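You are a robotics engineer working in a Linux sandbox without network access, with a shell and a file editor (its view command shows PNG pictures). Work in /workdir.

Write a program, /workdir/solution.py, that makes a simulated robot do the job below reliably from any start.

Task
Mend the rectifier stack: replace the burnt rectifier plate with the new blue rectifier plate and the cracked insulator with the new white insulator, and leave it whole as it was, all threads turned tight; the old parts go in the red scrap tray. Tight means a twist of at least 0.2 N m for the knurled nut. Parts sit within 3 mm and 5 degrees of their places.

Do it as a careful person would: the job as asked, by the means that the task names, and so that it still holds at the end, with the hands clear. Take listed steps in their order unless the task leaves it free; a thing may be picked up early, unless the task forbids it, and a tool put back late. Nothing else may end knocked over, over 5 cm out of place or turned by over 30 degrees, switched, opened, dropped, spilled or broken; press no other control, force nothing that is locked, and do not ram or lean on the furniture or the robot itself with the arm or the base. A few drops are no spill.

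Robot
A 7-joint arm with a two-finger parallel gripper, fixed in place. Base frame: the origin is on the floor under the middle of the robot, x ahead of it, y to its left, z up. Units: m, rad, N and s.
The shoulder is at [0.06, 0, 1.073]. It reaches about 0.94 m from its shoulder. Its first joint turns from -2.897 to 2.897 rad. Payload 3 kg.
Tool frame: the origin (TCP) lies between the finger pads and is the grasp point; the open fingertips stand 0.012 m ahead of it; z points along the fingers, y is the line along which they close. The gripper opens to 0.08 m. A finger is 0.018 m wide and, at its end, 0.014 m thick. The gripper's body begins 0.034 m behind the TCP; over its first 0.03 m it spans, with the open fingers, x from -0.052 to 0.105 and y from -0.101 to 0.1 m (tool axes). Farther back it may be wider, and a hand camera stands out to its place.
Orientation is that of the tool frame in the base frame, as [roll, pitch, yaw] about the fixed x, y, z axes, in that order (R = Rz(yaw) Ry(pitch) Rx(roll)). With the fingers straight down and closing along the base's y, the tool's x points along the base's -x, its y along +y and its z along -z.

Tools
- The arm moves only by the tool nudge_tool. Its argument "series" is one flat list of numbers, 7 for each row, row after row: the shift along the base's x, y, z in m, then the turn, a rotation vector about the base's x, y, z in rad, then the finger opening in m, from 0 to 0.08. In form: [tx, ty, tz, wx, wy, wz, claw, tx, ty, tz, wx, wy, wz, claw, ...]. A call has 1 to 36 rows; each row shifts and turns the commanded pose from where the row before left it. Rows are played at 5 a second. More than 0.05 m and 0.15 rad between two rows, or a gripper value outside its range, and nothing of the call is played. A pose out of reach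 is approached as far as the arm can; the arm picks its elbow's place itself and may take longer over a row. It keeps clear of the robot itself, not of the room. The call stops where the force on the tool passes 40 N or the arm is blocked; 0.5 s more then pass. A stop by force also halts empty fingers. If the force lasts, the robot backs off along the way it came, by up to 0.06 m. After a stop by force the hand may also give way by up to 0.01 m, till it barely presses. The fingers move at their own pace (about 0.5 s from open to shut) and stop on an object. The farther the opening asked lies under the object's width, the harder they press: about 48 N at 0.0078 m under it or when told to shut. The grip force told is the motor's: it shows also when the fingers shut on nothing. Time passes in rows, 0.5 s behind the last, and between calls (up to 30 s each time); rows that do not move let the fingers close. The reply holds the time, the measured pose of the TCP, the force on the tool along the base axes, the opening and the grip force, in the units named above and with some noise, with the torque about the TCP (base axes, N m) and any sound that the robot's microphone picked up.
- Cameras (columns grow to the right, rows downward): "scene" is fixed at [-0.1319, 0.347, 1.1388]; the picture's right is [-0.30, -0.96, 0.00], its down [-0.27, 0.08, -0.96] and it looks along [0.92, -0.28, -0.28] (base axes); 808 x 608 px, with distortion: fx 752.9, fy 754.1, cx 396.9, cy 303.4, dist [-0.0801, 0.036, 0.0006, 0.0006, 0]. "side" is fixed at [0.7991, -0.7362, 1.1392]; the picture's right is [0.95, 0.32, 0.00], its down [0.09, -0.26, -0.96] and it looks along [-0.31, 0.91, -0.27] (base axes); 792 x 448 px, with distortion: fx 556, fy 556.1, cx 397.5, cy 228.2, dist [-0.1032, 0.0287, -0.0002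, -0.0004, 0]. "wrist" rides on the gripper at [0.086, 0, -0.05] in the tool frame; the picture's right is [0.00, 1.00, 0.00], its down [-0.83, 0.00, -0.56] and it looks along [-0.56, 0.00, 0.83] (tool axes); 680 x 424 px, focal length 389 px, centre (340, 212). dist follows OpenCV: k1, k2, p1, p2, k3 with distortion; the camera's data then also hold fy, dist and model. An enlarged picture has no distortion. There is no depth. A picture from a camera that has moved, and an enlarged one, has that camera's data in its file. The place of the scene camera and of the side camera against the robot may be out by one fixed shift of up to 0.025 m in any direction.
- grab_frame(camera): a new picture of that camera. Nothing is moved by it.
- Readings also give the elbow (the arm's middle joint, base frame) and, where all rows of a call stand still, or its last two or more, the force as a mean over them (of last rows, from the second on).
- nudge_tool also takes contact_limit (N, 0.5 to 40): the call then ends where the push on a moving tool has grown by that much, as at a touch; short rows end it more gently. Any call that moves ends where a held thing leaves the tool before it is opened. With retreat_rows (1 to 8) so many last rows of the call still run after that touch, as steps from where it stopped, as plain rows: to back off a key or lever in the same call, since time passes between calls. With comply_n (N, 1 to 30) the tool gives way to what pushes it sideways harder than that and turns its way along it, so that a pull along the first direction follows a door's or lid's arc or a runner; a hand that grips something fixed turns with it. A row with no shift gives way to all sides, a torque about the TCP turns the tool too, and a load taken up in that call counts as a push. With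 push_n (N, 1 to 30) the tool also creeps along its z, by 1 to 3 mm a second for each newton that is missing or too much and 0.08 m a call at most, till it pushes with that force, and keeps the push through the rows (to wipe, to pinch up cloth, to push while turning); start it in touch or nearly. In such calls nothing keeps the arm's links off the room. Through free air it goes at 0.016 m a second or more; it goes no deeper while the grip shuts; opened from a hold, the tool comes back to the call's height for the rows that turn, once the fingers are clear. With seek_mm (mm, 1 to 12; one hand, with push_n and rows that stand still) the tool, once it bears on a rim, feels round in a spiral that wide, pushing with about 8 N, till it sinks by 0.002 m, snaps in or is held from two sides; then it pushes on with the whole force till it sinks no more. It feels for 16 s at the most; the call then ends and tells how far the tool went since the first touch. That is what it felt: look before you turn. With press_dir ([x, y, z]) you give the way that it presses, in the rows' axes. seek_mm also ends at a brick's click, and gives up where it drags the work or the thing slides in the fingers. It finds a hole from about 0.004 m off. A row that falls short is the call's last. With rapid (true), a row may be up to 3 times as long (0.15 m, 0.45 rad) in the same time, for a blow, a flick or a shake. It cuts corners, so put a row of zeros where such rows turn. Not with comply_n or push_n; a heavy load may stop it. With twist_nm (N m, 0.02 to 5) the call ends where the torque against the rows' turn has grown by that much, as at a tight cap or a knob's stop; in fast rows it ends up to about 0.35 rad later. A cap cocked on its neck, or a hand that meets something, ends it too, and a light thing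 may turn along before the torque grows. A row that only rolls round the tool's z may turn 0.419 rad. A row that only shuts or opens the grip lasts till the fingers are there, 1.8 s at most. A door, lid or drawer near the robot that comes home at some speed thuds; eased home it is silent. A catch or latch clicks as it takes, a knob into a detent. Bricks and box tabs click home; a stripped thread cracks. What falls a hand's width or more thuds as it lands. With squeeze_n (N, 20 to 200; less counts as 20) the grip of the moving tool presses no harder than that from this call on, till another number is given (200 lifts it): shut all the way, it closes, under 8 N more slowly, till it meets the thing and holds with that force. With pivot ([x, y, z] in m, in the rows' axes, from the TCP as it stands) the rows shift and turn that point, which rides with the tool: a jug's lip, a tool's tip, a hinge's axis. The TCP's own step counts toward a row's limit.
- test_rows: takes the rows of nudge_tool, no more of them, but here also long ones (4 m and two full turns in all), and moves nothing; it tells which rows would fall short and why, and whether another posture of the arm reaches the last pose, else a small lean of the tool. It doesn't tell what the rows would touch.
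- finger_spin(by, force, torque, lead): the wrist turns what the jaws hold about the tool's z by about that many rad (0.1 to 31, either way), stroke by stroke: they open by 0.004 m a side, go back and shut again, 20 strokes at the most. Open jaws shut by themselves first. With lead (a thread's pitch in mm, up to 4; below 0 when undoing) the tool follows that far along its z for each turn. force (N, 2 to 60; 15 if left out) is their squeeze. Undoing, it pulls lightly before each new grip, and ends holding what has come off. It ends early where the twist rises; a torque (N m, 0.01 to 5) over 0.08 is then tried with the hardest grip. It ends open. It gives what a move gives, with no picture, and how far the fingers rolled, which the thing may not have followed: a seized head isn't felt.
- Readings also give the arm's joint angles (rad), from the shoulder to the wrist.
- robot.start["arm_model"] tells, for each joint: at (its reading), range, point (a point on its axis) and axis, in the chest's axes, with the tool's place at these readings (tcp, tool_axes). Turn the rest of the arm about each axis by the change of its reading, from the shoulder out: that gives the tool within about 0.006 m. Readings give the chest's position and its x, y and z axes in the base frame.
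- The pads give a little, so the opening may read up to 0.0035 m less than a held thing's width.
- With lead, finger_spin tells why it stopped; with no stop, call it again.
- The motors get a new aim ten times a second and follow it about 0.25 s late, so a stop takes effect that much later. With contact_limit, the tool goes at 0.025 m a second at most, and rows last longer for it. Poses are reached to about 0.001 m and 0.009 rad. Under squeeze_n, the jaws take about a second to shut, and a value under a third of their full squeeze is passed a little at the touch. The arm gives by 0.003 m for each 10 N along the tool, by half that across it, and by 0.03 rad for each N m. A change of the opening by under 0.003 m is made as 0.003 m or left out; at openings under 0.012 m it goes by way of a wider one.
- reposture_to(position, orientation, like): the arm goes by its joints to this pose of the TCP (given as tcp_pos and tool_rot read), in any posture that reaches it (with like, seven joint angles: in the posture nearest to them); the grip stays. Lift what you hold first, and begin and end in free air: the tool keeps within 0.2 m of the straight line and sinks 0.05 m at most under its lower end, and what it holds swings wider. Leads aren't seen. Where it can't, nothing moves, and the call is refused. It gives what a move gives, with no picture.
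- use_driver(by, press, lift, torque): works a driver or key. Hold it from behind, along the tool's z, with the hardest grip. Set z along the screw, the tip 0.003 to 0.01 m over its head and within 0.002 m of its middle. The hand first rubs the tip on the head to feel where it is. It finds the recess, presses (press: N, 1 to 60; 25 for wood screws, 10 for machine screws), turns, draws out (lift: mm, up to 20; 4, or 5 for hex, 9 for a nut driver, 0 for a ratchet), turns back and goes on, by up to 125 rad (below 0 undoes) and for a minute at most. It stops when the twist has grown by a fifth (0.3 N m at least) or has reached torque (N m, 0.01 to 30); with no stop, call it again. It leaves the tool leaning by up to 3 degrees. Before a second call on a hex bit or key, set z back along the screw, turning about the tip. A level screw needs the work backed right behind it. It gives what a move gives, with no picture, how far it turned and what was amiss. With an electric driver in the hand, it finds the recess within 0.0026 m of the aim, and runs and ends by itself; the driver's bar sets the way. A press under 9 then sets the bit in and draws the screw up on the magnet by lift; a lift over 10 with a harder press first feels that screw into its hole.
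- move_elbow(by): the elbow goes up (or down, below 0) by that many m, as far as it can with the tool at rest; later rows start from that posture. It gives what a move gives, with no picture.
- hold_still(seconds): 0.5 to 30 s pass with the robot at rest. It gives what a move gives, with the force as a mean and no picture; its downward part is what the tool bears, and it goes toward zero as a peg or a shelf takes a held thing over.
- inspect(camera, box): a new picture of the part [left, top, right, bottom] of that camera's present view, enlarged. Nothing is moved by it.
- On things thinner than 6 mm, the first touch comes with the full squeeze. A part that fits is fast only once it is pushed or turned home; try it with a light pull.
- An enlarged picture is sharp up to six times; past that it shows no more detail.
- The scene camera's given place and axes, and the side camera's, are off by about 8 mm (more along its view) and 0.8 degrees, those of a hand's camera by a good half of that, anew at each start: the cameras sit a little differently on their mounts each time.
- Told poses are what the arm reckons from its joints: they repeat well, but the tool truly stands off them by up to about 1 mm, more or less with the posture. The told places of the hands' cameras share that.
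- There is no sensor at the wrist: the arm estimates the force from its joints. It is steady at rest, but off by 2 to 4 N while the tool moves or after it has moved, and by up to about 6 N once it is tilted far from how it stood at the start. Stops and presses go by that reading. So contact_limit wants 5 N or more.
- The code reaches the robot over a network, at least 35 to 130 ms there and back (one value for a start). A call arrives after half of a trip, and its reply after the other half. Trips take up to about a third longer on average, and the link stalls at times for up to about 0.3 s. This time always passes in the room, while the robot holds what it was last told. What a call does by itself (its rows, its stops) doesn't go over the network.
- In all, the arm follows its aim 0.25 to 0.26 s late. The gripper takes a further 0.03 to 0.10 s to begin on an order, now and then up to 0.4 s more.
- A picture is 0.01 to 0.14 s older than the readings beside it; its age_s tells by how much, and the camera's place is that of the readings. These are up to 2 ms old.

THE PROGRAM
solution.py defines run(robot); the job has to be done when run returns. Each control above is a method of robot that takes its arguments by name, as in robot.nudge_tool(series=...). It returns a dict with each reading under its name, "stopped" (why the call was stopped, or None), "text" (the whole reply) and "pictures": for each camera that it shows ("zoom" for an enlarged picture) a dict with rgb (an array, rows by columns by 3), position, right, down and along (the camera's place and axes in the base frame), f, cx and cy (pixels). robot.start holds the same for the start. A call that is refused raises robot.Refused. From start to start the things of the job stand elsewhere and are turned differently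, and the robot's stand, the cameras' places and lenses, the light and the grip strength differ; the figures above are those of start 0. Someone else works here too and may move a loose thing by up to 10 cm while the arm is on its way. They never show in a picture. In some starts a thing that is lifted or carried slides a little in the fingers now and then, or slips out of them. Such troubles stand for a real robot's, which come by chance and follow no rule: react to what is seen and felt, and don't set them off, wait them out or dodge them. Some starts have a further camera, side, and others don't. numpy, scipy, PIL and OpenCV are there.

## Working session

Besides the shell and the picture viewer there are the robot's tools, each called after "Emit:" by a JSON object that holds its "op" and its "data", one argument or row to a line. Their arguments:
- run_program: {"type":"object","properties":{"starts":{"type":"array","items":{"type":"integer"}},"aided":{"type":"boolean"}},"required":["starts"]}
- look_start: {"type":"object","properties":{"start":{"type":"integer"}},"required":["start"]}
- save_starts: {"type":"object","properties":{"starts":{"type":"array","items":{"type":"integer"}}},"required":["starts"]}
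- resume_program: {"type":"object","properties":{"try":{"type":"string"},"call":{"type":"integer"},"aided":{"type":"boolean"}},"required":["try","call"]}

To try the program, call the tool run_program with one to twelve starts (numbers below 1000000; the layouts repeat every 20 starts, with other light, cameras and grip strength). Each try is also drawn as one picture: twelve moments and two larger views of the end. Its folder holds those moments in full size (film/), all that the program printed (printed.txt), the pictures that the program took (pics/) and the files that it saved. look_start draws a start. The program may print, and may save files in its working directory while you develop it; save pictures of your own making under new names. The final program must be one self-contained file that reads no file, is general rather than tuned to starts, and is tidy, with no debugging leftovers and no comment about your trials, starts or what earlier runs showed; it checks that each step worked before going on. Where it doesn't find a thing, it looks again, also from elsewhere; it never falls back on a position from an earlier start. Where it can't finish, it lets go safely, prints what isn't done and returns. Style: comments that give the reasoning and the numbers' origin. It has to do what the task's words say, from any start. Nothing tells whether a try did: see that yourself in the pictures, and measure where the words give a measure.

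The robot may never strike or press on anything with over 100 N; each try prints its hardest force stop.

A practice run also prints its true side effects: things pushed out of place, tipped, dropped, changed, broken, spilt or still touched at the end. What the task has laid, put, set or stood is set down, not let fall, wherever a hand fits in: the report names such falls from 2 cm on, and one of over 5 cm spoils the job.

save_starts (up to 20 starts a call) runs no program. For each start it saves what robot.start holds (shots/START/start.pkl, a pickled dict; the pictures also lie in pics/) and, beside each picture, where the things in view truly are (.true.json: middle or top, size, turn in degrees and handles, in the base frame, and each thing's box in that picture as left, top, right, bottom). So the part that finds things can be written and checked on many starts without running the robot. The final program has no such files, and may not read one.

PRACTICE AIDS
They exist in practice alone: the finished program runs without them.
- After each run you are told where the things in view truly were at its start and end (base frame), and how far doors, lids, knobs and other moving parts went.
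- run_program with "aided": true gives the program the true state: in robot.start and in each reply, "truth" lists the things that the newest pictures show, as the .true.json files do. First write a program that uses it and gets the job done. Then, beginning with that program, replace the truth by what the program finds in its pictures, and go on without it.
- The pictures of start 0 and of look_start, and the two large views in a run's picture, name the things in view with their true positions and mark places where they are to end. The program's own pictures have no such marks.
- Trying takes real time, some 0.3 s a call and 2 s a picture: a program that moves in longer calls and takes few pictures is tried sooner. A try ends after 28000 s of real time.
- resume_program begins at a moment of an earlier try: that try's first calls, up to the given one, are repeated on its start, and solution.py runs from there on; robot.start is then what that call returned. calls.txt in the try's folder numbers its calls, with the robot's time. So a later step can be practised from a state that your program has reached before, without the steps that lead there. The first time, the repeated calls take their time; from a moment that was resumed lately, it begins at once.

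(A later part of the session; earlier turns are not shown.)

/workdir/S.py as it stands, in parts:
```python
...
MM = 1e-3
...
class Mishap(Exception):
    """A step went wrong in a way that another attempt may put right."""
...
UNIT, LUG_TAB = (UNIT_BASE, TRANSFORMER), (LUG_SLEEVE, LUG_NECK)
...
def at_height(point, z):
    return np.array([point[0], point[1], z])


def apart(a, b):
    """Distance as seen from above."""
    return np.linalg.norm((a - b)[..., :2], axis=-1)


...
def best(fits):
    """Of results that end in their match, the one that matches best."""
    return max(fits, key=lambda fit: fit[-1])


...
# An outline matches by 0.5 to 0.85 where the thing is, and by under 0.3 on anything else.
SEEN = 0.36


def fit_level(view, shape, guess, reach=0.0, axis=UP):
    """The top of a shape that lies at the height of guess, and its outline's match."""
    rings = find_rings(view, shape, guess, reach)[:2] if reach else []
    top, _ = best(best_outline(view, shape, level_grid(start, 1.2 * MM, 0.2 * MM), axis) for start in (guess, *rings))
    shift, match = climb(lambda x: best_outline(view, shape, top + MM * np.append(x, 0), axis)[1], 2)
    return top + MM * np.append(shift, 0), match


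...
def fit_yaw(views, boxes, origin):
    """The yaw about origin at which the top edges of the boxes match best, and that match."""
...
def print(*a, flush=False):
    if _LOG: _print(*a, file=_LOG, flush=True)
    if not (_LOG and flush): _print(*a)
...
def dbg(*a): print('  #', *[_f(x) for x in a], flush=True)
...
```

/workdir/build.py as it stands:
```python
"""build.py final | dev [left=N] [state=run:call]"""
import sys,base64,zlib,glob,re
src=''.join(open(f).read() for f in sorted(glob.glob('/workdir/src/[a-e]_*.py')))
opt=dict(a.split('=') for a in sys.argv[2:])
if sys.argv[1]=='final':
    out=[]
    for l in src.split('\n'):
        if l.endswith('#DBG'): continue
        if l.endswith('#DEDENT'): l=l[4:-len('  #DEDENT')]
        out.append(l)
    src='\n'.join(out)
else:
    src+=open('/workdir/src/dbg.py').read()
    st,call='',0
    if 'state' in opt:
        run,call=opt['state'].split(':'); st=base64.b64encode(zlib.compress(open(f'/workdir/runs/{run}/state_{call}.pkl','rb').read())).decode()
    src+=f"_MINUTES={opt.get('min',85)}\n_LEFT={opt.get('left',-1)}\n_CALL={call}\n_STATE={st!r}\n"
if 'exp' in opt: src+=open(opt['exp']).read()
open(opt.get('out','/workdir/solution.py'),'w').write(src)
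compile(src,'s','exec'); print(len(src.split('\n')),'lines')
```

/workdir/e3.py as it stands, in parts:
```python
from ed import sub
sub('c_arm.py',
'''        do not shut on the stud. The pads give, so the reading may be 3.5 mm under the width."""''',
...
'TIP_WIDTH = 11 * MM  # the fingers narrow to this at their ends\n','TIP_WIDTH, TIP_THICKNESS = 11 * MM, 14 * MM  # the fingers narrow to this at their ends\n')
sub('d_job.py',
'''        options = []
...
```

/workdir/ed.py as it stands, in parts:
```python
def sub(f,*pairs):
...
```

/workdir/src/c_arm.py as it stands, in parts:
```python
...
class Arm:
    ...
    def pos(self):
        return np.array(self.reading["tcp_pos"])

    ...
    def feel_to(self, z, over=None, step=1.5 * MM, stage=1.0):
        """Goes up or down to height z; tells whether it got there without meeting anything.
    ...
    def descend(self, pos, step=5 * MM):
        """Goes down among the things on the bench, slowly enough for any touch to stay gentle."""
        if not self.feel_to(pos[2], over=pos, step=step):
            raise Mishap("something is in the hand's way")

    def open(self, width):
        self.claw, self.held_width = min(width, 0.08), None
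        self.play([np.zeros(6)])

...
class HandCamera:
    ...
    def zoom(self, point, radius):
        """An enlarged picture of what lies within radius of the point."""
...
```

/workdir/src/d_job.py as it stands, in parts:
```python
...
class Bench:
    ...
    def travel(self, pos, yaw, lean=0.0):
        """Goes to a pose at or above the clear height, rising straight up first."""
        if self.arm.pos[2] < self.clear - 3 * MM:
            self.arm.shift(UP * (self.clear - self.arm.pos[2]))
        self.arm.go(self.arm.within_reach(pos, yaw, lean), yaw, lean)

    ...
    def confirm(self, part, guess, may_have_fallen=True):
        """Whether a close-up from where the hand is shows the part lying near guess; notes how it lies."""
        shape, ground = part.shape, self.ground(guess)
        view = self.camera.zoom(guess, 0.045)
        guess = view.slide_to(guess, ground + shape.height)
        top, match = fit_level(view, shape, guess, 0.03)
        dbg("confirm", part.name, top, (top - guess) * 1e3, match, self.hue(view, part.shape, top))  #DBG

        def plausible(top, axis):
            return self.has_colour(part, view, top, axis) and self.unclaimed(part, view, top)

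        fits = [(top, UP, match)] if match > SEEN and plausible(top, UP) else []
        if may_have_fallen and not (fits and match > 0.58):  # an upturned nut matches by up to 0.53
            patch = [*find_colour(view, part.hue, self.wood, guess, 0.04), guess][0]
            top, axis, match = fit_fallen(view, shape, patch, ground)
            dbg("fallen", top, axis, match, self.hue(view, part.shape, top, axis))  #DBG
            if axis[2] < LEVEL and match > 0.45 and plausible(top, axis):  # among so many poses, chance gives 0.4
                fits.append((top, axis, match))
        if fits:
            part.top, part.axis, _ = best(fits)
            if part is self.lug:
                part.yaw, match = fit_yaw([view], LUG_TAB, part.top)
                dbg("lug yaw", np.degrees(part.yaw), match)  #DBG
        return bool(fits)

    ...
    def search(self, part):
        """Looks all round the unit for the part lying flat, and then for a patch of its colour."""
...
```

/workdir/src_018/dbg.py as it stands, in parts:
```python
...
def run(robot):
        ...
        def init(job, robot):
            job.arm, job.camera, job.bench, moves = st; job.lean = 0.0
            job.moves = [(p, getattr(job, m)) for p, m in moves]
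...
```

Emit:
{"op": "run_program", "data": {
  "starts": [301,303,304,306,307,309,310,313,314,315,318,319],
  "aided": false
}}

```text
start 301: the program ran to its end; ended at 882 s after 329 calls; force stops 0; side effects: none; picture: runs/023_start301/film.png
truly, at the start (base frame, m): black terminal lug middle [0.465, 0.626, 0.772], turned -90.0 degrees; blue rectifier plate middle [0.465, 0.64, 0.78], turned 0.0 degrees; copper spacer middle [0.465, 0.64, 0.789], turned 0.0 degrees; blue rectifier plate middle [0.465, 0.64, 0.797], turned 0.0 degrees; copper spacer middle [0.465, 0.64, 0.806], turned 0.0 degrees; blue rectifier plate middle [0.362, 0.446, 0.744], turned -49.0 degrees; copper spacer middle [0.465, 0.64, 0.823], turned 0.0 degrees; blue rectifier plate middle [0.465, 0.64, 0.831], turned 0.0 degrees; red terminal lug middle [0.465, 0.626, 0.84], turned -90.0 degrees; white insulator middle [0.331, 0.542, 0.744], turned -106.0 degrees; knurled nut middle [0.465, 0.64, 0.859], turned 0.0 degrees; burnt rectifier plate middle [0.465, 0.64, 0.814], turned 0.0 degrees; cracked insulator middle [0.465, 0.64, 0.848], turned 0.0 degrees; scrap top [0.61, 0.62, 0.744], turned 0.0 degrees
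truly, at the end (base frame, m): black terminal lug middle [0.465, 0.625, 0.772], turned -91.0 degrees; blue rectifier plate middle [0.465, 0.638, 0.78], turned 0.0 degrees; copper spacer middle [0.465, 0.638, 0.789], turned 0.0 degrees; blue rectifier plate middle [0.465, 0.638, 0.797], turned 0.0 degrees; copper spacer middle [0.465, 0.638, 0.806], turned 0.0 degrees; blue rectifier plate middle [0.466, 0.639, 0.814], turned -48.0 degrees; copper spacer middle [0.465, 0.639, 0.823], turned 0.0 degrees; blue rectifier plate middle [0.465, 0.639, 0.831], turned 0.0 degrees; red terminal lug middle [0.466, 0.625, 0.84], turned -90.0 degrees; white insulator middle [0.465, 0.639, 0.848], turned -106.0 degrees; knurled nut middle [0.466, 0.638, 0.859], turned -14.0 degrees; burnt rectifier plate middle [0.601, 0.638, 0.748], turned 41.0 degrees; cracked insulator middle [0.611, 0.57, 0.748], turned 0.0 degrees; scrap top [0.611, 0.622, 0.744], turned 0.0 degrees; grey power unit middle [0.426, 0.639, 0.802], turned -1.0 degrees; red scrap tray middle [0.611, 0.622, 0.754], turned 0.0 degrees
The stack is mended and both old parts lie in the scrap tray.

start 303: the program ran to its end; ended at 906 s after 332 calls; force stops 0; side effects: none; picture: runs/023_start303/film.png
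truly, at the start (base frame, m): black terminal lug middle [0.63, 0.185, 0.772], turned -135.0 degrees; blue rectifier plate middle [0.64, 0.195, 0.78], turned -45.0 degrees; copper spacer middle [0.64, 0.195, 0.789], turned -45.0 degrees; blue rectifier plate middle [0.64, 0.195, 0.797], turned -45.0 degrees; copper spacer middle [0.64, 0.195, 0.806], turned -45.0 degrees; blue rectifier plate middle [0.448, 0.106, 0.744], turned -81.0 degrees; copper spacer middle [0.64, 0.195, 0.823], turned -45.0 degrees; blue rectifier plate middle [0.64, 0.195, 0.831], turned -45.0 degrees; red terminal lug middle [0.63, 0.185, 0.84], turned -135.0 degrees; white insulator middle [0.584, 0.071, 0.744], turned 14.0 degrees; knurled nut middle [0.64, 0.195, 0.859], turned -45.0 degrees; burnt rectifier plate middle [0.64, 0.195, 0.814], turned -45.0 degrees; cracked insulator middle [0.64, 0.195, 0.848], turned -45.0 degrees; scrap top [0.728, 0.078, 0.744], turned -45.0 degrees; grey power unit middle [0.612, 0.223, 0.802], turned -45.0 degrees; leaflet middle [0.749, 0.339, 0.873], turned -45.0 degrees
truly, at the end (base frame, m): black terminal lug middle [0.63, 0.184, 0.772], turned -135.0 degrees; blue rectifier plate middle [0.64, 0.193, 0.78], turned -45.0 degrees; copper spacer middle [0.64, 0.193, 0.789], turned -45.0 degrees; blue rectifier plate middle [0.64, 0.193, 0.797], turned -45.0 degrees; copper spacer middle [0.64, 0.193, 0.806], turned -45.0 degrees; blue rectifier plate middle [0.64, 0.193, 0.814], turned -81.0 degrees; copper spacer middle [0.64, 0.193, 0.823], turned -44.0 degrees; blue rectifier plate middle [0.64, 0.193, 0.831], turned -45.0 degrees; red terminal lug middle [0.63, 0.183, 0.84], turned -135.0 degrees; white insulator middle [0.64, 0.193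, 0.848], turned 13.0 degrees; knurled nut middle [0.64, 0.193, 0.859], turned -61.0 degrees; burnt rectifier plate middle [0.742, 0.092, 0.748], turned -150.0 degrees; cracked insulator middle [0.691, 0.039, 0.748], turned -45.0 degrees; scrap top [0.729, 0.078, 0.744], turned -45.0 degrees; grey power unit middle [0.612, 0.222, 0.802], turned -45.0 degrees; red scrap tray middle [0.729, 0.078, 0.754], turned -45.0 degrees
The stack is mended and both old parts lie in the scrap tray.

start 304: the program ran to its end; ended at 1093 s after 423 calls; force stops 0; side effects: none; picture: runs/023_start304/film.png
truly, at the start (base frame, m): black terminal lug middle [0.701, 0.256, 0.772], turned -135.0 degrees; blue rectifier plate middle [0.711, 0.265, 0.78], turned -45.0 degrees; copper spacer middle [0.711, 0.265, 0.789], turned -45.0 degrees; blue rectifier plate middle [0.711, 0.265, 0.797], turned -45.0 degrees; copper spacer middle [0.711, 0.265, 0.806], turned -45.0 degrees; blue rectifier plate middle [0.5, 0.203, 0.744], turned 68.0 degrees; copper spacer middle [0.711, 0.265, 0.823], turned -45.0 degrees; blue rectifier plate middle [0.711, 0.265, 0.831], turned -45.0 degrees; red terminal lug middle [0.701, 0.256, 0.84], turned -135.0 degrees; white insulator middle [0.563, 0.338, 0.744], turned 89.0 degrees; knurled nut middle [0.711, 0.265, 0.859], turned -45.0 degrees; burnt rectifier plate middle [0.711, 0.265, 0.814], turned -45.0 degrees; cracked insulator middle [0.711, 0.265, 0.848], turned -45.0 degrees; scrap top [0.799, 0.149, 0.744], turned -45.0 degrees; grey power unit middle [0.682, 0.294, 0.802], turned -45.0 degrees
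truly, at the end (base frame, m): black terminal lug middle [0.72, 0.247, 0.772], turned -129.0 degrees; blue rectifier plate middle [0.729, 0.257, 0.78], turned -40.0 degrees; copper spacer middle [0.729, 0.257, 0.789], turned -40.0 degrees; blue rectifier plate middle [0.729, 0.257, 0.797], turned -40.0 degrees; copper spacer middle [0.729, 0.257, 0.806], turned -40.0 degrees; blue rectifier plate middle [0.729, 0.257, 0.814], turned 68.0 degrees; copper spacer middle [0.729, 0.257, 0.823], turned -40.0 degrees; blue rectifier plate middle [0.729, 0.257, 0.831], turned -40.0 degrees; red terminal lug middle [0.72, 0.247, 0.84], turned -130.0 degrees; white insulator middle [0.729, 0.257, 0.848], turned 132.0 degrees; knurled nut middle [0.729, 0.257, 0.859], turned -63.0 degrees; burnt rectifier plate middle [0.813, 0.169, 0.748], turned 29.0 degrees; cracked insulator middle [0.766, 0.115, 0.748], turned -45.0 degrees; scrap top [0.801, 0.149, 0.744], turned -45.0 degrees; grey power unit middle [0.698, 0.283, 0.802], turned -39.0 degrees; red scrap tray middle [0.801, 0.149, 0.754], turned -45.0 degrees
Trying the white insulator again: the fingers did not close on it properly.
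Trying the white insulator again: something is in the hand's way.
Trying the white insulator again: the fingers did not close on it properly.
Trying the white insulator again: the fingers did not close on it properly.
Trying the white insulator again: something is in the hand's way.
Trying the white insulator again: something is in the hand's way.
Trying the white insulator again: something is in the hand's way.
Trying the white insulator again: the fingers did not close on it properly.
Trying the white insulator again: the fingers did not close on it properly.
The stack is mended and both old parts lie in the scrap tray.

start 306: the program ran to its end; ended at 875 s after 320 calls; force stops 0; side effects: none; picture: runs/023_start306/film.png
truly, at the start (base frame, m): black terminal lug middle [0.807, 0.22, 0.772], turned -135.0 degrees; blue rectifier plate middle [0.817, 0.23, 0.78], turned -45.0 degrees; copper spacer middle [0.817, 0.23, 0.789], turned -45.0 degrees; blue rectifier plate middle [0.817, 0.23, 0.797], turned -45.0 degrees; copper spacer middle [0.817, 0.23, 0.806], turned -45.0 degrees; blue rectifier plate middle [0.721, 0.155, 0.744], turned -50.0 degrees; copper spacer middle [0.817, 0.23, 0.823], turned -45.0 degrees; blue rectifier plate middle [0.817, 0.23, 0.831], turned -45.0 degrees; red terminal lug middle [0.807, 0.22, 0.84], turned -135.0 degrees; white insulator middle [0.598, 0.175, 0.744], turned -68.0 degrees; knurled nut middle [0.817, 0.23, 0.859], turned -45.0 degrees; burnt rectifier plate middle [0.817, 0.23, 0.814], turned -45.0 degrees; cracked insulator middle [0.817, 0.23, 0.848], turned -45.0 degrees; scrap top [0.905, 0.113, 0.744], turned -45.0 degrees; round red badge middle [0.877, -0.134, 0.747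], turned 55.0 degrees
truly, at the end (base frame, m): black terminal lug middle [0.806, 0.217, 0.772], turned -136.0 degrees; blue rectifier plate middle [0.816, 0.226, 0.78], turned -46.0 degrees; copper spacer middle [0.816, 0.226, 0.789], turned -46.0 degrees; blue rectifier plate middle [0.816, 0.226, 0.797], turned -46.0 degrees; copper spacer middle [0.816, 0.226, 0.806], turned -46.0 degrees; blue rectifier plate middle [0.816, 0.226, 0.814], turned -51.0 degrees; copper spacer middle [0.816, 0.227, 0.823], turned -46.0 degrees; blue rectifier plate middle [0.816, 0.227, 0.831], turned -46.0 degrees; red terminal lug middle [0.806, 0.217, 0.84], turned -137.0 degrees; white insulator middle [0.816, 0.227, 0.848], turned -69.0 degrees; knurled nut middle [0.816, 0.226, 0.859], turned -73.0 degrees; burnt rectifier plate middle [0.92, 0.11, 0.748], turned -8.0 degrees; cracked insulator middle [0.871, 0.077, 0.748], turned -46.0 degrees; scrap top [0.906, 0.113, 0.744], turned -45.0 degrees; grey power unit middle [0.788, 0.255, 0.802], turned -46.0 degrees; red scrap tray middle [0.906, 0.113, 0.754], turned -45.0 degrees
The stack is mended and both old parts lie in the scrap tray.

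start 307: the program ran to its end; ended at 950 s after 350 calls; force stops 1, the hardest at 40 N; side effects: none; picture: runs/023_start307/film.png
truly, at the start (base frame, m): black terminal lug middle [0.701, 0.114, 0.772], turned -135.0 degrees; blue rectifier plate middle [0.711, 0.124, 0.78], turned -45.0 degrees; copper spacer middle [0.711, 0.124, 0.789], turned -45.0 degrees; blue rectifier plate middle [0.711, 0.124, 0.797], turned -45.0 degrees; copper spacer middle [0.711, 0.124, 0.806], turned -45.0 degrees; blue rectifier plate middle [0.611, 0.29, 0.744], turned -26.0 degrees; copper spacer middle [0.711, 0.124, 0.823], turned -45.0 degrees; blue rectifier plate middle [0.711, 0.124, 0.831], turned -45.0 degrees; red terminal lug middle [0.701, 0.114, 0.84], turned -135.0 degrees; white insulator middle [0.583, 0.217, 0.744], turned 16.0 degrees; knurled nut middle [0.711, 0.124, 0.859], turned -45.0 degrees; burnt rectifier plate middle [0.711, 0.124, 0.814], turned -45.0 degrees; cracked insulator middle [0.711, 0.124, 0.848], turned -45.0 degrees; scrap top [0.603, 0.063, 0.744], turned -138.0 degrees; red scrap tray middle [0.603, 0.063, 0.754], turned -138.0 degrees; grey power unit middle [0.682, 0.152, 0.802], turned -45.0 degrees
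truly, at the end (base frame, m): black terminal lug middle [0.7, 0.113, 0.772], turned -136.0 degrees; blue rectifier plate middle [0.709, 0.123, 0.78], turned -46.0 degrees; copper spacer middle [0.709, 0.123, 0.789], turned -46.0 degrees; blue rectifier plate middle [0.709, 0.123, 0.797], turned -46.0 degrees; copper spacer middle [0.71, 0.122, 0.806], turned -46.0 degrees; blue rectifier plate middle [0.71, 0.123, 0.814], turned -48.0 degrees; copper spacer middle [0.709, 0.122, 0.823], turned -45.0 degrees; blue rectifier plate middle [0.71, 0.122, 0.831], turned -45.0 degrees; red terminal lug middle [0.7, 0.113, 0.84], turned -135.0 degrees; white insulator middle [0.71, 0.122, 0.848], turned -62.0 degrees; knurled nut middle [0.709, 0.123, 0.859], turned -106.0 degrees; burnt rectifier plate middle [0.589, 0.086, 0.748], turned 90.0 degrees; cracked insulator middle [0.625, 0.031, 0.748], turned 0.0 degrees; scrap top [0.604, 0.063, 0.744], turned -138.0 degrees; red scrap tray middle [0.604, 0.063, 0.754], turned -138.0 degrees; grey power unit middle [0.682, 0.151, 0.802], turned -46.0 degrees
The stack is mended and both old parts lie in the scrap tray.

start 309: the program ran to its end; ended at 892 s after 331 calls; force stops 0; side effects: none; picture: runs/023_start309/film.png
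truly, at the start (base frame, m): black terminal lug middle [0.736, 0.15, 0.772], turned -135.0 degrees; blue rectifier plate middle [0.746, 0.159, 0.78], turned -45.0 degrees; copper spacer middle [0.746, 0.159, 0.789], turned -45.0 degrees; blue rectifier plate middle [0.746, 0.159, 0.797], turned -45.0 degrees; copper spacer middle [0.746, 0.159, 0.806], turned -45.0 degrees; blue rectifier plate middle [0.674, 0.006, 0.744], turned -140.0 degrees; copper spacer middle [0.746, 0.159, 0.823], turned -45.0 degrees; blue rectifier plate middle [0.746, 0.159, 0.831], turned -45.0 degrees; red terminal lug middle [0.736, 0.15, 0.84], turned -135.0 degrees; white insulator middle [0.641, 0.291, 0.744], turned 20.0 degrees; knurled nut middle [0.746, 0.159, 0.859], turned -45.0 degrees; burnt rectifier plate middle [0.746, 0.159, 0.814], turned -45.0 degrees; cracked insulator middle [0.746, 0.159, 0.848], turned -45.0 degrees; scrap top [0.834, 0.042, 0.744], turned -45.0 degrees; grey power unit middle [0.718, 0.187, 0.802], turned -45.0 degrees
truly, at the end (base frame, m): black terminal lug middle [0.737, 0.148, 0.772], turned -135.0 degrees; blue rectifier plate middle [0.746, 0.158, 0.78], turned -45.0 degrees; copper spacer middle [0.746, 0.158, 0.789], turned -45.0 degrees; blue rectifier plate middle [0.746, 0.158, 0.797], turned -45.0 degrees; copper spacer middle [0.746, 0.158, 0.806], turned -45.0 degrees; blue rectifier plate middle [0.746, 0.158, 0.814], turned -142.0 degrees; copper spacer middle [0.747, 0.158, 0.823], turned -46.0 degrees; blue rectifier plate middle [0.747, 0.158, 0.831], turned -46.0 degrees; red terminal lug middle [0.736, 0.148, 0.84], turned -136.0 degrees; white insulator middle [0.746, 0.158, 0.848], turned 110.0 degrees; knurled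 nut middle [0.746, 0.158, 0.859], turned -62.0 degrees; burnt rectifier plate middle [0.846, 0.061, 0.748], turned 39.0 degrees; cracked insulator middle [0.802, 0.007, 0.748], turned -44.0 degrees; scrap top [0.837, 0.042, 0.744], turned -45.0 degrees; grey power unit middle [0.718, 0.186, 0.802], turned -45.0 degrees; red scrap tray middle [0.837, 0.042, 0.754], turned -45.0 degrees
The stack is mended and both old parts lie in the scrap tray.

start 310: the program ran to its end; ended at 903 s after 335 calls; force stops 0; side effects: none; picture: runs/023_start310/film.png
truly, at the start (base frame, m): black terminal lug middle [0.701, 0.185, 0.772], turned -135.0 degrees; blue rectifier plate middle [0.711, 0.194, 0.78], turned -45.0 degrees; copper spacer middle [0.711, 0.194, 0.789], turned -45.0 degrees; blue rectifier plate middle [0.711, 0.194, 0.797], turned -45.0 degrees; copper spacer middle [0.711, 0.194, 0.806], turned -45.0 degrees; blue rectifier plate middle [0.655, 0.033, 0.744], turned -132.0 degrees; copper spacer middle [0.711, 0.194, 0.823], turned -45.0 degrees; blue rectifier plate middle [0.711, 0.194, 0.831], turned -45.0 degrees; red terminal lug middle [0.701, 0.185, 0.84], turned -135.0 degrees; white insulator middle [0.601, 0.166, 0.744], turned -163.0 degrees; knurled nut middle [0.711, 0.194, 0.859], turned -45.0 degrees; burnt rectifier plate middle [0.711, 0.194, 0.814], turned -45.0 degrees; cracked insulator middle [0.711, 0.194, 0.848], turned -45.0 degrees; scrap top [0.799, 0.078, 0.744], turned -45.0 degrees; grey power unit middle [0.682, 0.223, 0.802], turned -45.0 degrees
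truly, at the end (base frame, m): black terminal lug middle [0.7, 0.183, 0.772], turned -136.0 degrees; blue rectifier plate middle [0.709, 0.193, 0.78], turned -46.0 degrees; copper spacer middle [0.709, 0.193, 0.789], turned -46.0 degrees; blue rectifier plate middle [0.709, 0.193, 0.797], turned -46.0 degrees; copper spacer middle [0.709, 0.193, 0.806], turned -46.0 degrees; blue rectifier plate middle [0.709, 0.192, 0.814], turned -133.0 degrees; copper spacer middle [0.71, 0.193, 0.823], turned -45.0 degrees; blue rectifier plate middle [0.71, 0.193, 0.831], turned -45.0 degrees; red terminal lug middle [0.7, 0.183, 0.84], turned -135.0 degrees; white insulator middle [0.709, 0.192, 0.848], turned -171.0 degrees; knurled nut middle [0.71, 0.192, 0.859], turned 118.0 degrees; burnt rectifier plate middle [0.808, 0.098, 0.748], turned -178.0 degrees; cracked insulator middle [0.765, 0.042, 0.748], turned -44.0 degrees; scrap top [0.801, 0.076, 0.744], turned -45.0 degrees; grey power unit middle [0.682, 0.221, 0.802], turned -46.0 degrees; red scrap tray middle [0.801, 0.076, 0.754], turned -45.0 degrees
The stack is mended and both old parts lie in the scrap tray.

start 313: the program ran to its end; ended at 862 s after 327 calls; force stops 0; side effects: none; picture: runs/023_start313/film.png
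truly, at the start (base frame, m): black terminal lug middle [0.465, 0.626, 0.772], turned -90.0 degrees; blue rectifier plate middle [0.465, 0.64, 0.78], turned 0.0 degrees; copper spacer middle [0.465, 0.64, 0.789], turned 0.0 degrees; blue rectifier plate middle [0.465, 0.64, 0.797], turned 0.0 degrees; copper spacer middle [0.465, 0.64, 0.806], turned 0.0 degrees; blue rectifier plate middle [0.272, 0.652, 0.744], turned -82.0 degrees; copper spacer middle [0.465, 0.64, 0.823], turned 0.0 degrees; blue rectifier plate middle [0.465, 0.64, 0.831], turned 0.0 degrees; red terminal lug middle [0.465, 0.626, 0.84], turned -90.0 degrees; white insulator middle [0.453, 0.547, 0.744], turned -37.0 degrees; knurled nut middle [0.465, 0.64, 0.859], turned 0.0 degrees; burnt rectifier plate middle [0.465, 0.64, 0.814], turned 0.0 degrees; cracked insulator middle [0.465, 0.64, 0.848], turned 0.0 degrees; scrap top [0.61, 0.62, 0.744], turned 0.0 degrees
truly, at the end (base frame, m): black terminal lug middle [0.466, 0.624, 0.772], turned -91.0 degrees; blue rectifier plate middle [0.466, 0.638, 0.78], turned -1.0 degrees; copper spacer middle [0.466, 0.638, 0.789], turned -1.0 degrees; blue rectifier plate middle [0.466, 0.638, 0.797], turned -1.0 degrees; copper spacer middle [0.466, 0.638, 0.806], turned -1.0 degrees; blue rectifier plate middle [0.466, 0.638, 0.814], turned -22.0 degrees; copper spacer middle [0.466, 0.638, 0.823], turned -13.0 degrees; blue rectifier plate middle [0.466, 0.638, 0.831], turned -1.0 degrees; red terminal lug middle [0.466, 0.625, 0.84], turned -90.0 degrees; white insulator middle [0.466, 0.638, 0.848], turned -67.0 degrees; knurled nut middle [0.466, 0.638, 0.859], turned -30.0 degrees; burnt rectifier plate middle [0.615, 0.634, 0.748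], turned 76.0 degrees; cracked insulator middle [0.607, 0.573, 0.748], turned 0.0 degrees; scrap top [0.612, 0.622, 0.744], turned 0.0 degrees; grey power unit middle [0.426, 0.638, 0.802], turned -1.0 degrees; red scrap tray middle [0.612, 0.622, 0.754], turned 0.0 degrees
The stack is mended and both old parts lie in the scrap tray.

start 314: the program ran to its end; ended at 909 s after 350 calls; force stops 0; side effects: none; picture: runs/023_start314/film.png
truly, at the start (base frame, m): black terminal lug middle [0.701, 0.114, 0.772], turned -135.0 degrees; blue rectifier plate middle [0.711, 0.124, 0.78], turned -45.0 degrees; copper spacer middle [0.711, 0.124, 0.789], turned -45.0 degrees; blue rectifier plate middle [0.711, 0.124, 0.797], turned -45.0 degrees; copper spacer middle [0.711, 0.124, 0.806], turned -45.0 degrees; blue rectifier plate middle [0.543, 0.269, 0.744], turned -58.0 degrees; copper spacer middle [0.711, 0.124, 0.823], turned -45.0 degrees; blue rectifier plate middle [0.711, 0.124, 0.831], turned -45.0 degrees; red terminal lug middle [0.701, 0.114, 0.84], turned -135.0 degrees; white insulator middle [0.655, -0.052, 0.744], turned -71.0 degrees; knurled nut middle [0.711, 0.124, 0.859], turned -45.0 degrees; burnt rectifier plate middle [0.711, 0.124, 0.814], turned -45.0 degrees; cracked insulator middle [0.711, 0.124, 0.848], turned -45.0 degrees; scrap top [0.799, 0.007, 0.744], turned -45.0 degrees; grey power unit middle [0.682, 0.152, 0.802], turned -45.0 degrees; red scrap tray middle [0.799, 0.007, 0.754], turned -45.0 degrees
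truly, at the end (base frame, m): black terminal lug middle [0.701, 0.113, 0.772], turned -135.0 degrees; blue rectifier plate middle [0.71, 0.122, 0.78], turned -45.0 degrees; copper spacer middle [0.71, 0.122, 0.789], turned -45.0 degrees; blue rectifier plate middle [0.71, 0.122, 0.797], turned -45.0 degrees; copper spacer middle [0.71, 0.122, 0.806], turned -45.0 degrees; blue rectifier plate middle [0.711, 0.122, 0.814], turned -29.0 degrees; copper spacer middle [0.711, 0.122, 0.823], turned -45.0 degrees; blue rectifier plate middle [0.711, 0.122, 0.831], turned -45.0 degrees; red terminal lug middle [0.701, 0.113, 0.84], turned -134.0 degrees; white insulator middle [0.711, 0.122, 0.848], turned -71.0 degrees; knurled nut middle [0.71, 0.122, 0.859], turned -60.0 degrees; burnt rectifier plate middle [0.811, 0.025, 0.748], turned -165.0 degrees; cracked insulator middle [0.765, -0.027, 0.748], turned -45.0 degrees; scrap top [0.8, 0.007, 0.744], turned -45.0 degrees; grey power unit middle [0.682, 0.151, 0.802], turned -45.0 degrees; red scrap tray middle [0.8, 0.007, 0.754], turned -45.0 degrees
Trying the upper blue plate again: the fingers did not close on it properly.
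The stack is mended and both old parts lie in the scrap tray.

start 315: the program ran to its end; ended at 875 s after 337 calls; force stops 0; side effects: none; picture: runs/023_start315/film.png
truly, at the start (base frame, m): black terminal lug middle [0.701, 0.114, 0.772], turned -135.0 degrees; blue rectifier plate middle [0.711, 0.124, 0.78], turned -45.0 degrees; copper spacer middle [0.711, 0.124, 0.789], turned -45.0 degrees; blue rectifier plate middle [0.711, 0.124, 0.797], turned -45.0 degrees; copper spacer middle [0.711, 0.124, 0.806], turned -45.0 degrees; blue rectifier plate middle [0.535, 0.238, 0.744], turned 58.0 degrees; copper spacer middle [0.711, 0.124, 0.823], turned -45.0 degrees; blue rectifier plate middle [0.711, 0.124, 0.831], turned -45.0 degrees; red terminal lug middle [0.701, 0.114, 0.84], turned -135.0 degrees; white insulator middle [0.589, 0.1, 0.744], turned 48.0 degrees; knurled nut middle [0.711, 0.124, 0.859], turned -45.0 degrees; burnt rectifier plate middle [0.711, 0.124, 0.814], turned -45.0 degrees; cracked insulator middle [0.711, 0.124, 0.848], turned -45.0 degrees; scrap top [0.799, 0.007, 0.744], turned -45.0 degrees; round red badge middle [0.771, -0.24, 0.747], turned 55.0 degrees
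truly, at the end (base frame, m): black terminal lug middle [0.701, 0.113, 0.772], turned -135.0 degrees; blue rectifier plate middle [0.71, 0.123, 0.78], turned -45.0 degrees; copper spacer middle [0.71, 0.123, 0.789], turned -45.0 degrees; blue rectifier plate middle [0.71, 0.123, 0.797], turned -45.0 degrees; copper spacer middle [0.71, 0.123, 0.806], turned -45.0 degrees; blue rectifier plate middle [0.71, 0.122, 0.814], turned 80.0 degrees; copper spacer middle [0.711, 0.122, 0.823], turned -45.0 degrees; blue rectifier plate middle [0.71, 0.123, 0.831], turned -45.0 degrees; red terminal lug middle [0.701, 0.113, 0.84], turned -135.0 degrees; white insulator middle [0.711, 0.123, 0.848], turned 47.0 degrees; knurled nut middle [0.71, 0.123, 0.859], turned -64.0 degrees; burnt rectifier plate middle [0.809, 0.026, 0.748], turned 60.0 degrees; cracked insulator middle [0.765, -0.028, 0.748], turned -45.0 degrees; scrap top [0.8, 0.007, 0.744], turned -45.0 degrees; grey power unit middle [0.682, 0.151, 0.802], turned -45.0 degrees; red scrap tray middle [0.8, 0.007, 0.754], turned -45.0 degrees
Trying the red terminal lug again: it slipped out of the fingers.
The stack is mended and both old parts lie in the scrap tray.

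start 318: the program ran to its end; ended at 930 s after 344 calls; force stops 0; side effects: none; picture: runs/023_start318/film.png
truly, at the start (base frame, m): black terminal lug middle [0.736, 0.291, 0.772], turned -135.0 degrees; blue rectifier plate middle [0.746, 0.301, 0.78], turned -45.0 degrees; copper spacer middle [0.746, 0.301, 0.789], turned -45.0 degrees; blue rectifier plate middle [0.746, 0.301, 0.797], turned -45.0 degrees; copper spacer middle [0.746, 0.301, 0.806], turned -45.0 degrees; blue rectifier plate middle [0.604, 0.159, 0.744], turned 73.0 degrees; copper spacer middle [0.746, 0.301, 0.823], turned -45.0 degrees; blue rectifier plate middle [0.746, 0.301, 0.831], turned -45.0 degrees; red terminal lug middle [0.736, 0.291, 0.84], turned -135.0 degrees; white insulator middle [0.507, 0.352, 0.744], turned -21.0 degrees; knurled nut middle [0.746, 0.301, 0.859], turned -45.0 degrees; burnt rectifier plate middle [0.746, 0.301, 0.814], turned -45.0 degrees; cracked insulator middle [0.746, 0.301, 0.848], turned -45.0 degrees; scrap top [0.834, 0.184, 0.744], turned -45.0 degrees; round red badge middle [0.806, -0.063, 0.747], turned 55.0 degrees
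truly, at the end (base frame, m): black terminal lug middle [0.734, 0.289, 0.772], turned -136.0 degrees; blue rectifier plate middle [0.744, 0.298, 0.78], turned -46.0 degrees; copper spacer middle [0.744, 0.298, 0.789], turned -46.0 degrees; blue rectifier plate middle [0.744, 0.298, 0.797], turned -46.0 degrees; copper spacer middle [0.744, 0.298, 0.806], turned -46.0 degrees; blue rectifier plate middle [0.744, 0.299, 0.814], turned 72.0 degrees; copper spacer middle [0.744, 0.298, 0.823], turned -51.0 degrees; blue rectifier plate middle [0.745, 0.298, 0.831], turned -14.0 degrees; red terminal lug middle [0.735, 0.289, 0.84], turned -135.0 degrees; white insulator middle [0.745, 0.299, 0.848], turned -23.0 degrees; knurled nut middle [0.745, 0.298, 0.859], turned 91.0 degrees; burnt rectifier plate middle [0.854, 0.196, 0.748], turned 30.0 degrees; cracked insulator middle [0.8, 0.154, 0.748], turned -44.0 degrees; scrap top [0.835, 0.185, 0.744], turned -45.0 degrees; grey power unit middle [0.717, 0.327, 0.802], turned -46.0 degrees; red scrap tray middle [0.835, 0.185, 0.754], turned -45.0 degrees
Trying the upper blue plate again: something is in the hand's way.
The stack is mended and both old parts lie in the scrap tray.

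start 319: the program ran to its end; ended at 1522 s after 488 calls; force stops 0; side effects: none; picture: runs/023_start319/film.png
truly, at the start (base frame, m): black terminal lug middle [0.772, 0.185, 0.772], turned -135.0 degrees; blue rectifier plate middle [0.781, 0.194, 0.78], turned -45.0 degrees; copper spacer middle [0.781, 0.194, 0.789], turned -45.0 degrees; blue rectifier plate middle [0.781, 0.194, 0.797], turned -45.0 degrees; copper spacer middle [0.781, 0.194, 0.806], turned -45.0 degrees; blue rectifier plate middle [0.516, 0.188, 0.744], turned -11.0 degrees; copper spacer middle [0.781, 0.194, 0.823], turned -45.0 degrees; blue rectifier plate middle [0.781, 0.194, 0.831], turned -45.0 degrees; red terminal lug middle [0.772, 0.185, 0.84], turned -135.0 degrees; white insulator middle [0.639, 0.134, 0.744], turned 122.0 degrees; knurled nut middle [0.781, 0.194, 0.859], turned -45.0 degrees; burnt rectifier plate middle [0.781, 0.194, 0.814], turned -45.0 degrees; cracked insulator middle [0.781, 0.194, 0.848], turned -45.0 degrees; scrap top [0.87, 0.078, 0.744], turned -45.0 degrees
truly, at the end (base frame, m): black terminal lug middle [0.772, 0.182, 0.772], turned -136.0 degrees; blue rectifier plate middle [0.781, 0.191, 0.78], turned -46.0 degrees; copper spacer middle [0.781, 0.191, 0.789], turned -46.0 degrees; blue rectifier plate middle [0.781, 0.191, 0.797], turned -46.0 degrees; copper spacer middle [0.782, 0.191, 0.806], turned -46.0 degrees; blue rectifier plate middle [0.782, 0.191, 0.814], turned -11.0 degrees; copper spacer middle [0.782, 0.191, 0.823], turned -47.0 degrees; blue rectifier plate middle [0.782, 0.191, 0.831], turned -46.0 degrees; red terminal lug middle [0.772, 0.181, 0.84], turned -134.0 degrees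; white insulator middle [0.781, 0.191, 0.848], turned 107.0 degrees; knurled nut middle [0.782, 0.191, 0.859], turned -112.0 degrees; burnt rectifier plate middle [0.881, 0.097, 0.748], turned 15.0 degrees; cracked insulator middle [0.836, 0.043, 0.748], turned -58.0 degrees; scrap top [0.871, 0.078, 0.744], turned -45.0 degrees; grey power unit middle [0.754, 0.22, 0.802], turned -46.0 degrees; red scrap tray middle [0.871, 0.078, 0.754], turned -45.0 degrees
Trying the red terminal lug again: it slipped out of the fingers.
The stack is mended and both old parts lie in the scrap tray.
```

```bash
cd /workdir && python build.py final && awk '/^=== .*white/,/^=== .*knurled nut., .stack/' runs/023_start304/log.txt | grep "fallen\|confirm\|grip pose\|squee\|Trying\|last look\|park\|TOUCH\|leant" | sed 's/ t[0-9]*\/[0-9]* / /' | cut -c1-170 | head -42
```

```text
1505 lines
  # confirm white insulator [0.5633 0.3375 0.7485] [1.22 1.44 0.00] 0.8340 [-0.1760 0.2525]
  # grip pose white insulator [-0.9163 [0.0000 0.0420 19.08]]
  # last look white insulator [0.5634 0.3374 0.7485] [0.1309 -0.1328 0.0000] 0.7905
>263 1r d(0.0 0.0 0.0) w0.00 squee=40 -> (563.1 337.0 754.5) r(-0.007 0.002 3.019) F(1 -1 0.3) T0.14 g9.0/0 
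Trying the white insulator again: the fingers did not close on it properly.
  # confirm white insulator [0.5609 0.3356 0.7485] [-1.24 -0.73 0.00] 0.0335 [0.0262 -0.0579]
  # fallen [0.6069 0.3068 0.7573] [0.6299 0.6243 0.4621] 0.5333 [-0.1439 0.2586]
  # grip pose white insulator [2.83 [0.0000 0.0420 -130.30]]
  # last look white insulator [0.6057 0.3058 0.7573] [-1.27 -0.98 0.00] 0.0342
>272 14r d(-0.1 0.5 -40.6) w0.00 conta=6 -> (605.5 304.8 771.9) r(-0.002 -0.004 0.482) F(-0 -1 0.6) T-0.01 g42.0/0 stopped in row 14: TOUCH
>273 3r d(-0.3 0.0 -4.0) w0.00 conta=6 -> (605.0 304.7 771.9) r(-0.002 -0.004 0.482) F(-0 -2 0.1) T-0.08 g42.0/0 stopped in row 3: TOUCH
Trying the white insulator again: something is in the hand's way.
  # confirm white insulator [0.6039 0.3103 0.7665] [2.69 9.40 0.00] 0.2228 [-0.1572 0.2538]
  # fallen [0.6079 0.3079 0.7753] [0.6237 0.6419 0.4460] 0.5354 [-0.2851 0.3723]
  # grip pose white insulator [-0.2943 [0.1200 0.0420 -36.78]]
  # last look white insulator [0.6075 0.3112 0.7753] [-0.37 3.28 0.00] 0.1988
>283 1r d(0.0 0.0 0.0) w0.00 squee=40 -> (602.0 310.5 781.9) r(0.002 -0.122 -2.638) F(-12 4 2.2) T-0.03 g11.2/13 
Trying the white insulator again: the fingers did not close on it properly.
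  # confirm white insulator [0.6069 0.3055 0.7665] [-0.74 -2.16 0.00] 0.2088 [-0.1517 0.2493]
  # fallen [0.6108 0.3031 0.7753] [0.6286 0.6465 0.4323] 0.5304 [-0.2880 0.3729]
  # grip pose white insulator [3.00 [0.3600 0.0420 -50.84]]
  # last look white insulator [0.6103 0.3065 0.7753] [-0.50 3.44 0.00] 0.1522
>294 1r d(0.0 0.0 0.0) w0.00 squee=40 -> (603.5 302.5 781.4) r(0.009 -0.354 0.653) F(-1 0 -1.5) T-0.11 g14.7/3 
Trying the white insulator again: the fingers did not close on it properly.
  # confirm white insulator [0.6108 0.3010 0.7665] [0.39 -1.82 0.00] 0.1870 [-0.1545 0.2530]
  # fallen [0.6145 0.2988 0.7753] [0.6010 0.6714 0.4335] 0.5175 [-0.2882 0.3725]
  # grip pose white insulator [0.0465 [-0.4800 0.0420 -72.79]]
  # last look white insulator [0.6157 0.2999 0.7753] [1.22 1.14 0.00] 0.0915
>302 14r d(0.3 -0.2 -41.5) w0.00 conta=6 -> (609.6 293.6 799.7) r(0.001 0.483 -2.298) F(-0 -2 -0.4) T-0.03 g41.9/0 stopped in row 11: TOUCH
>303 10r d(0.4 0.2 -14.6) w0.00 conta=6 -> (609.6 293.6 799.5) r(0.004 0.486 -2.297) F(0 -3 -0.6) T0.02 g41.9/0 stopped in row 3: TOUCH
Trying the white insulator again: something is in the hand's way.
  # confirm white insulator [0.6107 0.3016 0.7665] [-3.68 3.19 0.00] 0.1920 [-0.1427 0.2441]
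  # fallen [0.6148 0.2990 0.7753] [0.6035 0.6664 0.4377] 0.5256 [-0.2882 0.3716]
  # grip pose white insulator [0.0408 [-0.4800 0.0420 -112.59]]
  # last look white insulator [0.6162 0.2976 0.7753] [1.36 -1.31 0.00] 0.2183
>311 14r d(-0.5 -0.3 -40.5) w0.00 conta=6 -> (610.9 294.2 800.0) r(0.002 0.478 -2.307) F(-1 0 0.3) T-0.04 g41.9/0 stopped in row 11: TOUCH
>312 10r d(-0.3 -0.0 -15.0) w0.00 conta=6 -> (610.9 294.1 799.9) r(0.004 0.482 -2.307) F(0 0 -0.4) T-0.09 g41.9/0 stopped in row 3: TOUCH
Trying the white insulator again: something is in the hand's way.
  # confirm white insulator [0.6102 0.3022 0.7665] [-4.44 3.61 0.00] 0.1881 [-0.1394 0.2380]
  # fallen [0.6147 0.2988 0.7753] [0.6036 0.6677 0.4357] 0.4952 [-0.2879 0.3743]
  # grip pose white insulator [0.0416 [-0.4800 0.0420 -152.61]]
  # last look white insulator [0.6158 0.2974 0.7753] [1.08 -1.38 0.00] 0.1876
```

```bash
cd /workdir && f() { sed 's/ t[0-9]*\/[0-9]* / /' | cut -c1-${1:-190}; }; echo 307; grep -m1 -B7 -A3 "stops so far\|passe" runs/023_start307/log.txt | f 300; echo 314; grep -B9 -A1 "^Trying" runs/023_start314/log.txt | f; echo 318; grep -B9 "^Trying" runs/023_start318/log.txt | f; echo 319; grep "lug yaw\|^Trying\|unit yaw" runs/023_start319/log.txt | f
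```

```text
307
>62 3r d(-0.2 0.7 -3.9) w0.00 conta=6 -> (708.6 122.0 856.6) r(-0.001 0.004 -2.356) F(-0 2 1.4) T0.10 g42.1/0 
>63 1r d(0.0 0.0 0.0) w0.00 squee=40 -> (708.9 121.7 857.1) r(-0.001 0.004 -2.356) F(-0 2 3.1) T0.09 g28.9/38 
>64 8r d(0.0 0.0 39.4) w0.00 conta=6 -> (709.4 121.7 896.5) r(-0.001 0.004 -2.356) F(0 1 -1.0) T-0.08 g28.9/38 
  # tray place cracked insulator [39.64 -7.34 4.00] 0.7854 [0.0000 0.0203]
>65 7r d(-83.1 -91.5 -0.0) w0.79 -> (625.3 30.4 895.7) r(-0.002 -0.002 -1.578) F(0 3 -0.4) T-0.04 g28.9/37 
>66 23r d(0.7 -0.2 -112.9) w0.00 conta=6 -> (625.7 30.3 783.4) r(-0.002 -0.002 -1.571) F(0 1 1.2) T0.14 g28.9/38 
>67 7r d(0.4 -0.1 -19.6) w0.00 conta=6 -> (626.2 30.2 763.6) r(-0.002 -0.002 -1.571) F(1 1 1.7) T0.18 g28.9/37 
>68 10r d(0.0 0.0 -9.8) w0.00 conta=6 -> (625.8 30.2 758.0) r(-0.004 -0.002 -1.571) F(0 1 0.7) T0.09 g28.9/37 stops so far: 1, the hardest at 40 N | stopped in row 8: the force on the tool passed its limit at 40 N (the readings are from after the stop)
>69 5r d(0.0 0.0 -4.2) w0.00 conta=6 -> (625.9 30.1 758.0) r(-0.002 -0.002 -1.571) F(-0 1 2.0) T0.13 g28.9/37 stops so far: 1, the hardest at 40 N | stopped in row 4: TOUCH
>70 1r d(0.0 0.0 0.0) w0.00 -> (625.9 30.1 757.9) r(-0.002 -0.002 -1.571) F(-0 1 1.2) T0.13 g34.7/0 stops so far: 1, the hardest at 40 N
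>71 7r d(0.0 0.0 138.6) w0.00 -> (626.4 29.7 896.6) r(-0.002 -0.002 -1.571) F(-1 1 -1.0) T0.04 g34.7/0 stops so far: 1, the hardest at 40 N
314
  # grip pose upper blue plate [0.0000 [0.0000 0.0660 24.00]]
>207 1r d(0.7 -0.4 0.3) w-0.00 -> (570.5 -16.1 895.9) r(-0.002 -0.003 -2.355) F(-0 0 -1.1) T-0.09 g66.0/0 
>208 20r d(-0.3 0.1 -98.0) w0.00 conta=6 -> (570.4 -16.3 798.1) r(-0.002 -0.003 -2.355) F(-2 1 0.3) T-0.05 g66.0/0 
>209 inspect
  # last look upper blue plate [0.5698 -0.0156 0.7484] [-0.2167 0.3094 0.0000] 0.8389
>210 14r d(-0.4 0.5 -41.2) w0.00 conta=6 -> (570.5 -16.2 757.9) r(-0.002 -0.003 -2.355) F(-1 1 -1.7) T-0.18 g66.0/0 
>211 1r d(-0.5 0.4 -1.0) w0.00 conta=6 -> (569.8 -15.6 756.7) r(-0.002 -0.003 -2.355) F(-1 1 -1.8) T-0.22 g66.0/0 
>212 3r d(0.0 -0.0 -3.8) w0.00 conta=6 -> (569.8 -15.6 752.9) r(-0.002 -0.003 -2.355) F(-2 2 -1.7) T0.04 g66.0/0 
>213 1r d(0.0 0.0 0.0) w0.00 squee=40 -> (569.8 -15.6 753.0) r(-0.002 -0.003 -2.355) F(-2 2 -1.8) T0.04 g9.9/0 
Trying the upper blue plate again: the fingers did not close on it properly.
>214 1r d(0.0 0.0 0.0) w0.00 -> (569.8 -15.6 753.0) r(-0.002 -0.003 -2.355) F(-2 2 -1.8) T0.03 g59.2/0 
318
  # on stud copper spacer [0.0418 -0.1623 -0.2500] 0.5972 [0.4172 -0.4835]
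=== call 211 [('upper blue plate', 'stack')]
>212 6r d(-62.5 -211.6 -12.8) w-0.00 -> (694.5 101.2 896.7) r(-0.002 0.005 -2.353) F(2 2 -2.3) T-0.20 g26.7/0 
>213 inspect
  # confirm upper blue plate [0.6960 0.1000 0.7492] [1.73 0.69 0.00] 0.8585 [-0.8299 0.4780]
  # grip pose upper blue plate [0.0000 [0.0000 0.0660 24.00]]
>214 1r d(1.5 -1.2 0.3) w-0.00 -> (696.2 100.1 897.0) r(0.002 -0.007 -2.362) F(1 -0 -2.8) T-0.05 g65.8/0 
>215 20r d(-0.1 -0.1 -98.3) w0.00 conta=6 -> (696.6 100.1 798.7) r(0.002 -0.007 -2.362) F(1 -0 2.5) T-0.17 g65.8/0 
>216 1r d(0.0 0.0 1.6) w0.00 -> (696.6 100.0 800.6) r(0.002 -0.007 -2.362) F(1 -0 1.4) T-0.28 g65.8/0 
Trying the upper blue plate again: something is in the hand's way.
319
  # unit yaw 45.25 0.3969
  # lug yaw 45.50 0.5279
  # lug yaw 45.50 0.5638
  # lug yaw 45.00 0.5487
  # lug yaw 44.75 0.5833
Trying the red terminal lug again: it slipped out of the fingers.
  # lug yaw 79.75 0.4628
  # lug yaw 79.50 0.5816
  # lug yaw in hand -0.4902 0.3863
  # lug yaw 45.50 0.5535
  # final lug yaw 48.50 45.25 -3.00 0.5225
  # lug yaw 49.50 0.5926
  # lug yaw in hand -0.6830 0.4191
  # lug yaw 46.25 0.6427
  # final lug yaw 45.00 44.50 -0.2500 0.5803
```

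```bash
cd /workdir && cat > e4.py <<'EOF'
from ed import sub
sub('c_arm.py',
'''        if not self.feel_to(pos[2], over=pos, step=step):
            raise Mishap("something is in the hand's way")
''','''        self.feel_to(pos[2], over=pos, step=step)
        if self.pos[2] > pos[2] + 3 * MM:
            raise Mishap("something is in the hand's way")
        self.unloaded = np.array(self.reading["force"])
''')
sub('b_vision.py','SEEN = 0.36\n','''SEEN = 0.36
SURE = 0.58  # an upturned nut matches the upright outline, and a corner of the unit a tilted one, by 0.54
''')
sub('d_job.py',
'''        """Whether a close-up from where the hand is shows the part lying near guess; notes how it lies."""''',
'''        """How well a close-up from where the hand is shows the part lying near guess (0 if it does
        not); notes how it lies."""''',
'''not (fits and match > 0.58):  # an upturned nut matches by up to 0.53''','''not (fits and match > SURE):''',
'''        if fits:
            part.top, part.axis, _ = best(fits)…    def search(''','''        if not fits:
            return 0.0
        part.top, part.axis, match = best(fits)
        if part is self.lug:
            part.yaw, _ = fit_yaw([view], LUG_TAB, part.top)
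            dbg("lug yaw", np.degrees(part.yaw))  #DBG
        return match

    def shows_as_noted(self, part):
        """Whether a close-up from where the hand is shows the part within 4 mm of its noted place
        and tilted alike; refines the place."""
        top, match = fit_level(self.camera.zoom(part.top, 0.045), part.shape, part.top, 4 * MM, part.axis)
        dbg("last look", part.name, top, (top - part.top) * 1e3, match)  #DBG
        if match < SEEN or apart(top, part.top) > 4 * MM:
            return False
        part.top = top
        return True

    def revisit(self, part, yaw):
        """Whether the part still lies where it was, as seen from above it at the camera's slant. A
        chance likeness does not outlast a change of viewpoint, so a doubtful one is put to that test."""
        self.travel(at_height(part.top, self.clear), yaw)
        match = self.confirm(part, part.middle)
        if match > SURE and not part.fallen:
            return True
        for turn in (0.7, -0.7) if match else ():
            self.travel(at_height(part.top, self.clear), yaw + turn)
            if self.shows_as_noted(part):
                return True
        return False

''',
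'''            seen, match = fit_level(self.camera.zoom(top, 0.045)…        pos = top + offset\n''','''            # If it showed from above a second time and again does not from here, it is only hidden.
            if not bench.shows_as_noted(part) and len(self.failed_grips) == 1:
                raise Mishap("it does not show where it was")
            top = part.top
''')
EOF
python e4.py && python build.py dev out=S.py && python - <<'EOF'
import re,glob,collections,numpy as np
d=collections.defaultdict(list); fl=[]
for f in glob.glob('runs/023_*/log.txt')+glob.glob('runs/022_*/log.txt'):
    L=open(f).read().split('\n'); last=None
    for l in L:
        m=re.match(r'  # confirm (.*?) \[.*?\] \[.*?\] (\S+)',l)
        if m:
            last=None
            if '023' in f and float(m[2])>.36: d[m[1]].append(float(m[2]))
        m=re.match(r'  # fallen \[.*?\] \[\S+ \S+ (\S+)\] (\S+)',l)
        if m and float(m[1])<.99 and float(m[2])>.45: last=float(m[2])
        m=re.match(r'  # last look (.*?) \[.*?\] \[(.*?)\] (\S+)',l)
        if m and last and '022' in f and 'plate' not in m[1]: fl.append((m[1].split()[-1],round(last,2),round(float(m[3]),2)))
for k,v in d.items(): print(k,len(v),np.round(np.percentile(v,[0,10,50]),2))
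print(' '.join('%s:%.2f/%.2f'%(a[0],b,c) for a,b,c in sorted(fl)))
EOF
```

```text
1632 lines
new blue plate 36 [0.82 0.84 0.86]
white insulator 42 [0.8  0.83 0.85]
knurled nut 26 [0.63 0.64 0.65]
cracked insulator 25 [0.72 0.72 0.74]
red terminal lug 26 [0.63 0.65 0.66]
upper blue plate 27 [0.84 0.85 0.86]
copper spacer 24 [0.69 0.7  0.72]
burnt plate 25 [0.62 0.66 0.69]
l:0.67/0.17 l:0.68/0.20 n:0.50/0.57 n:0.50/0.58 n:0.51/0.50 n:0.59/0.48 n:0.59/0.53 n:0.60/0.51 n:0.60/0.67 n:0.61/0.50 n:0.61/0.58 n:0.61/0.58 n:0.62/0.46 n:0.62/0.50 n:0.63/0.65
```

```bash
cd /workdir && sed -i 's/job.lean = 0.0$/job.lean = 0.0; job.failed_grips = []/' src/dbg.py && grep "^=== .*white" runs/023_start304/log.txt && C=$(grep "^=== .*white" runs/023_start304/log.txt | cut -d' ' -f3) && python build.py dev state=023_start304:$C left=1
```

```text
=== call 255 [('white insulator', 'stack')]
1632 lines
```

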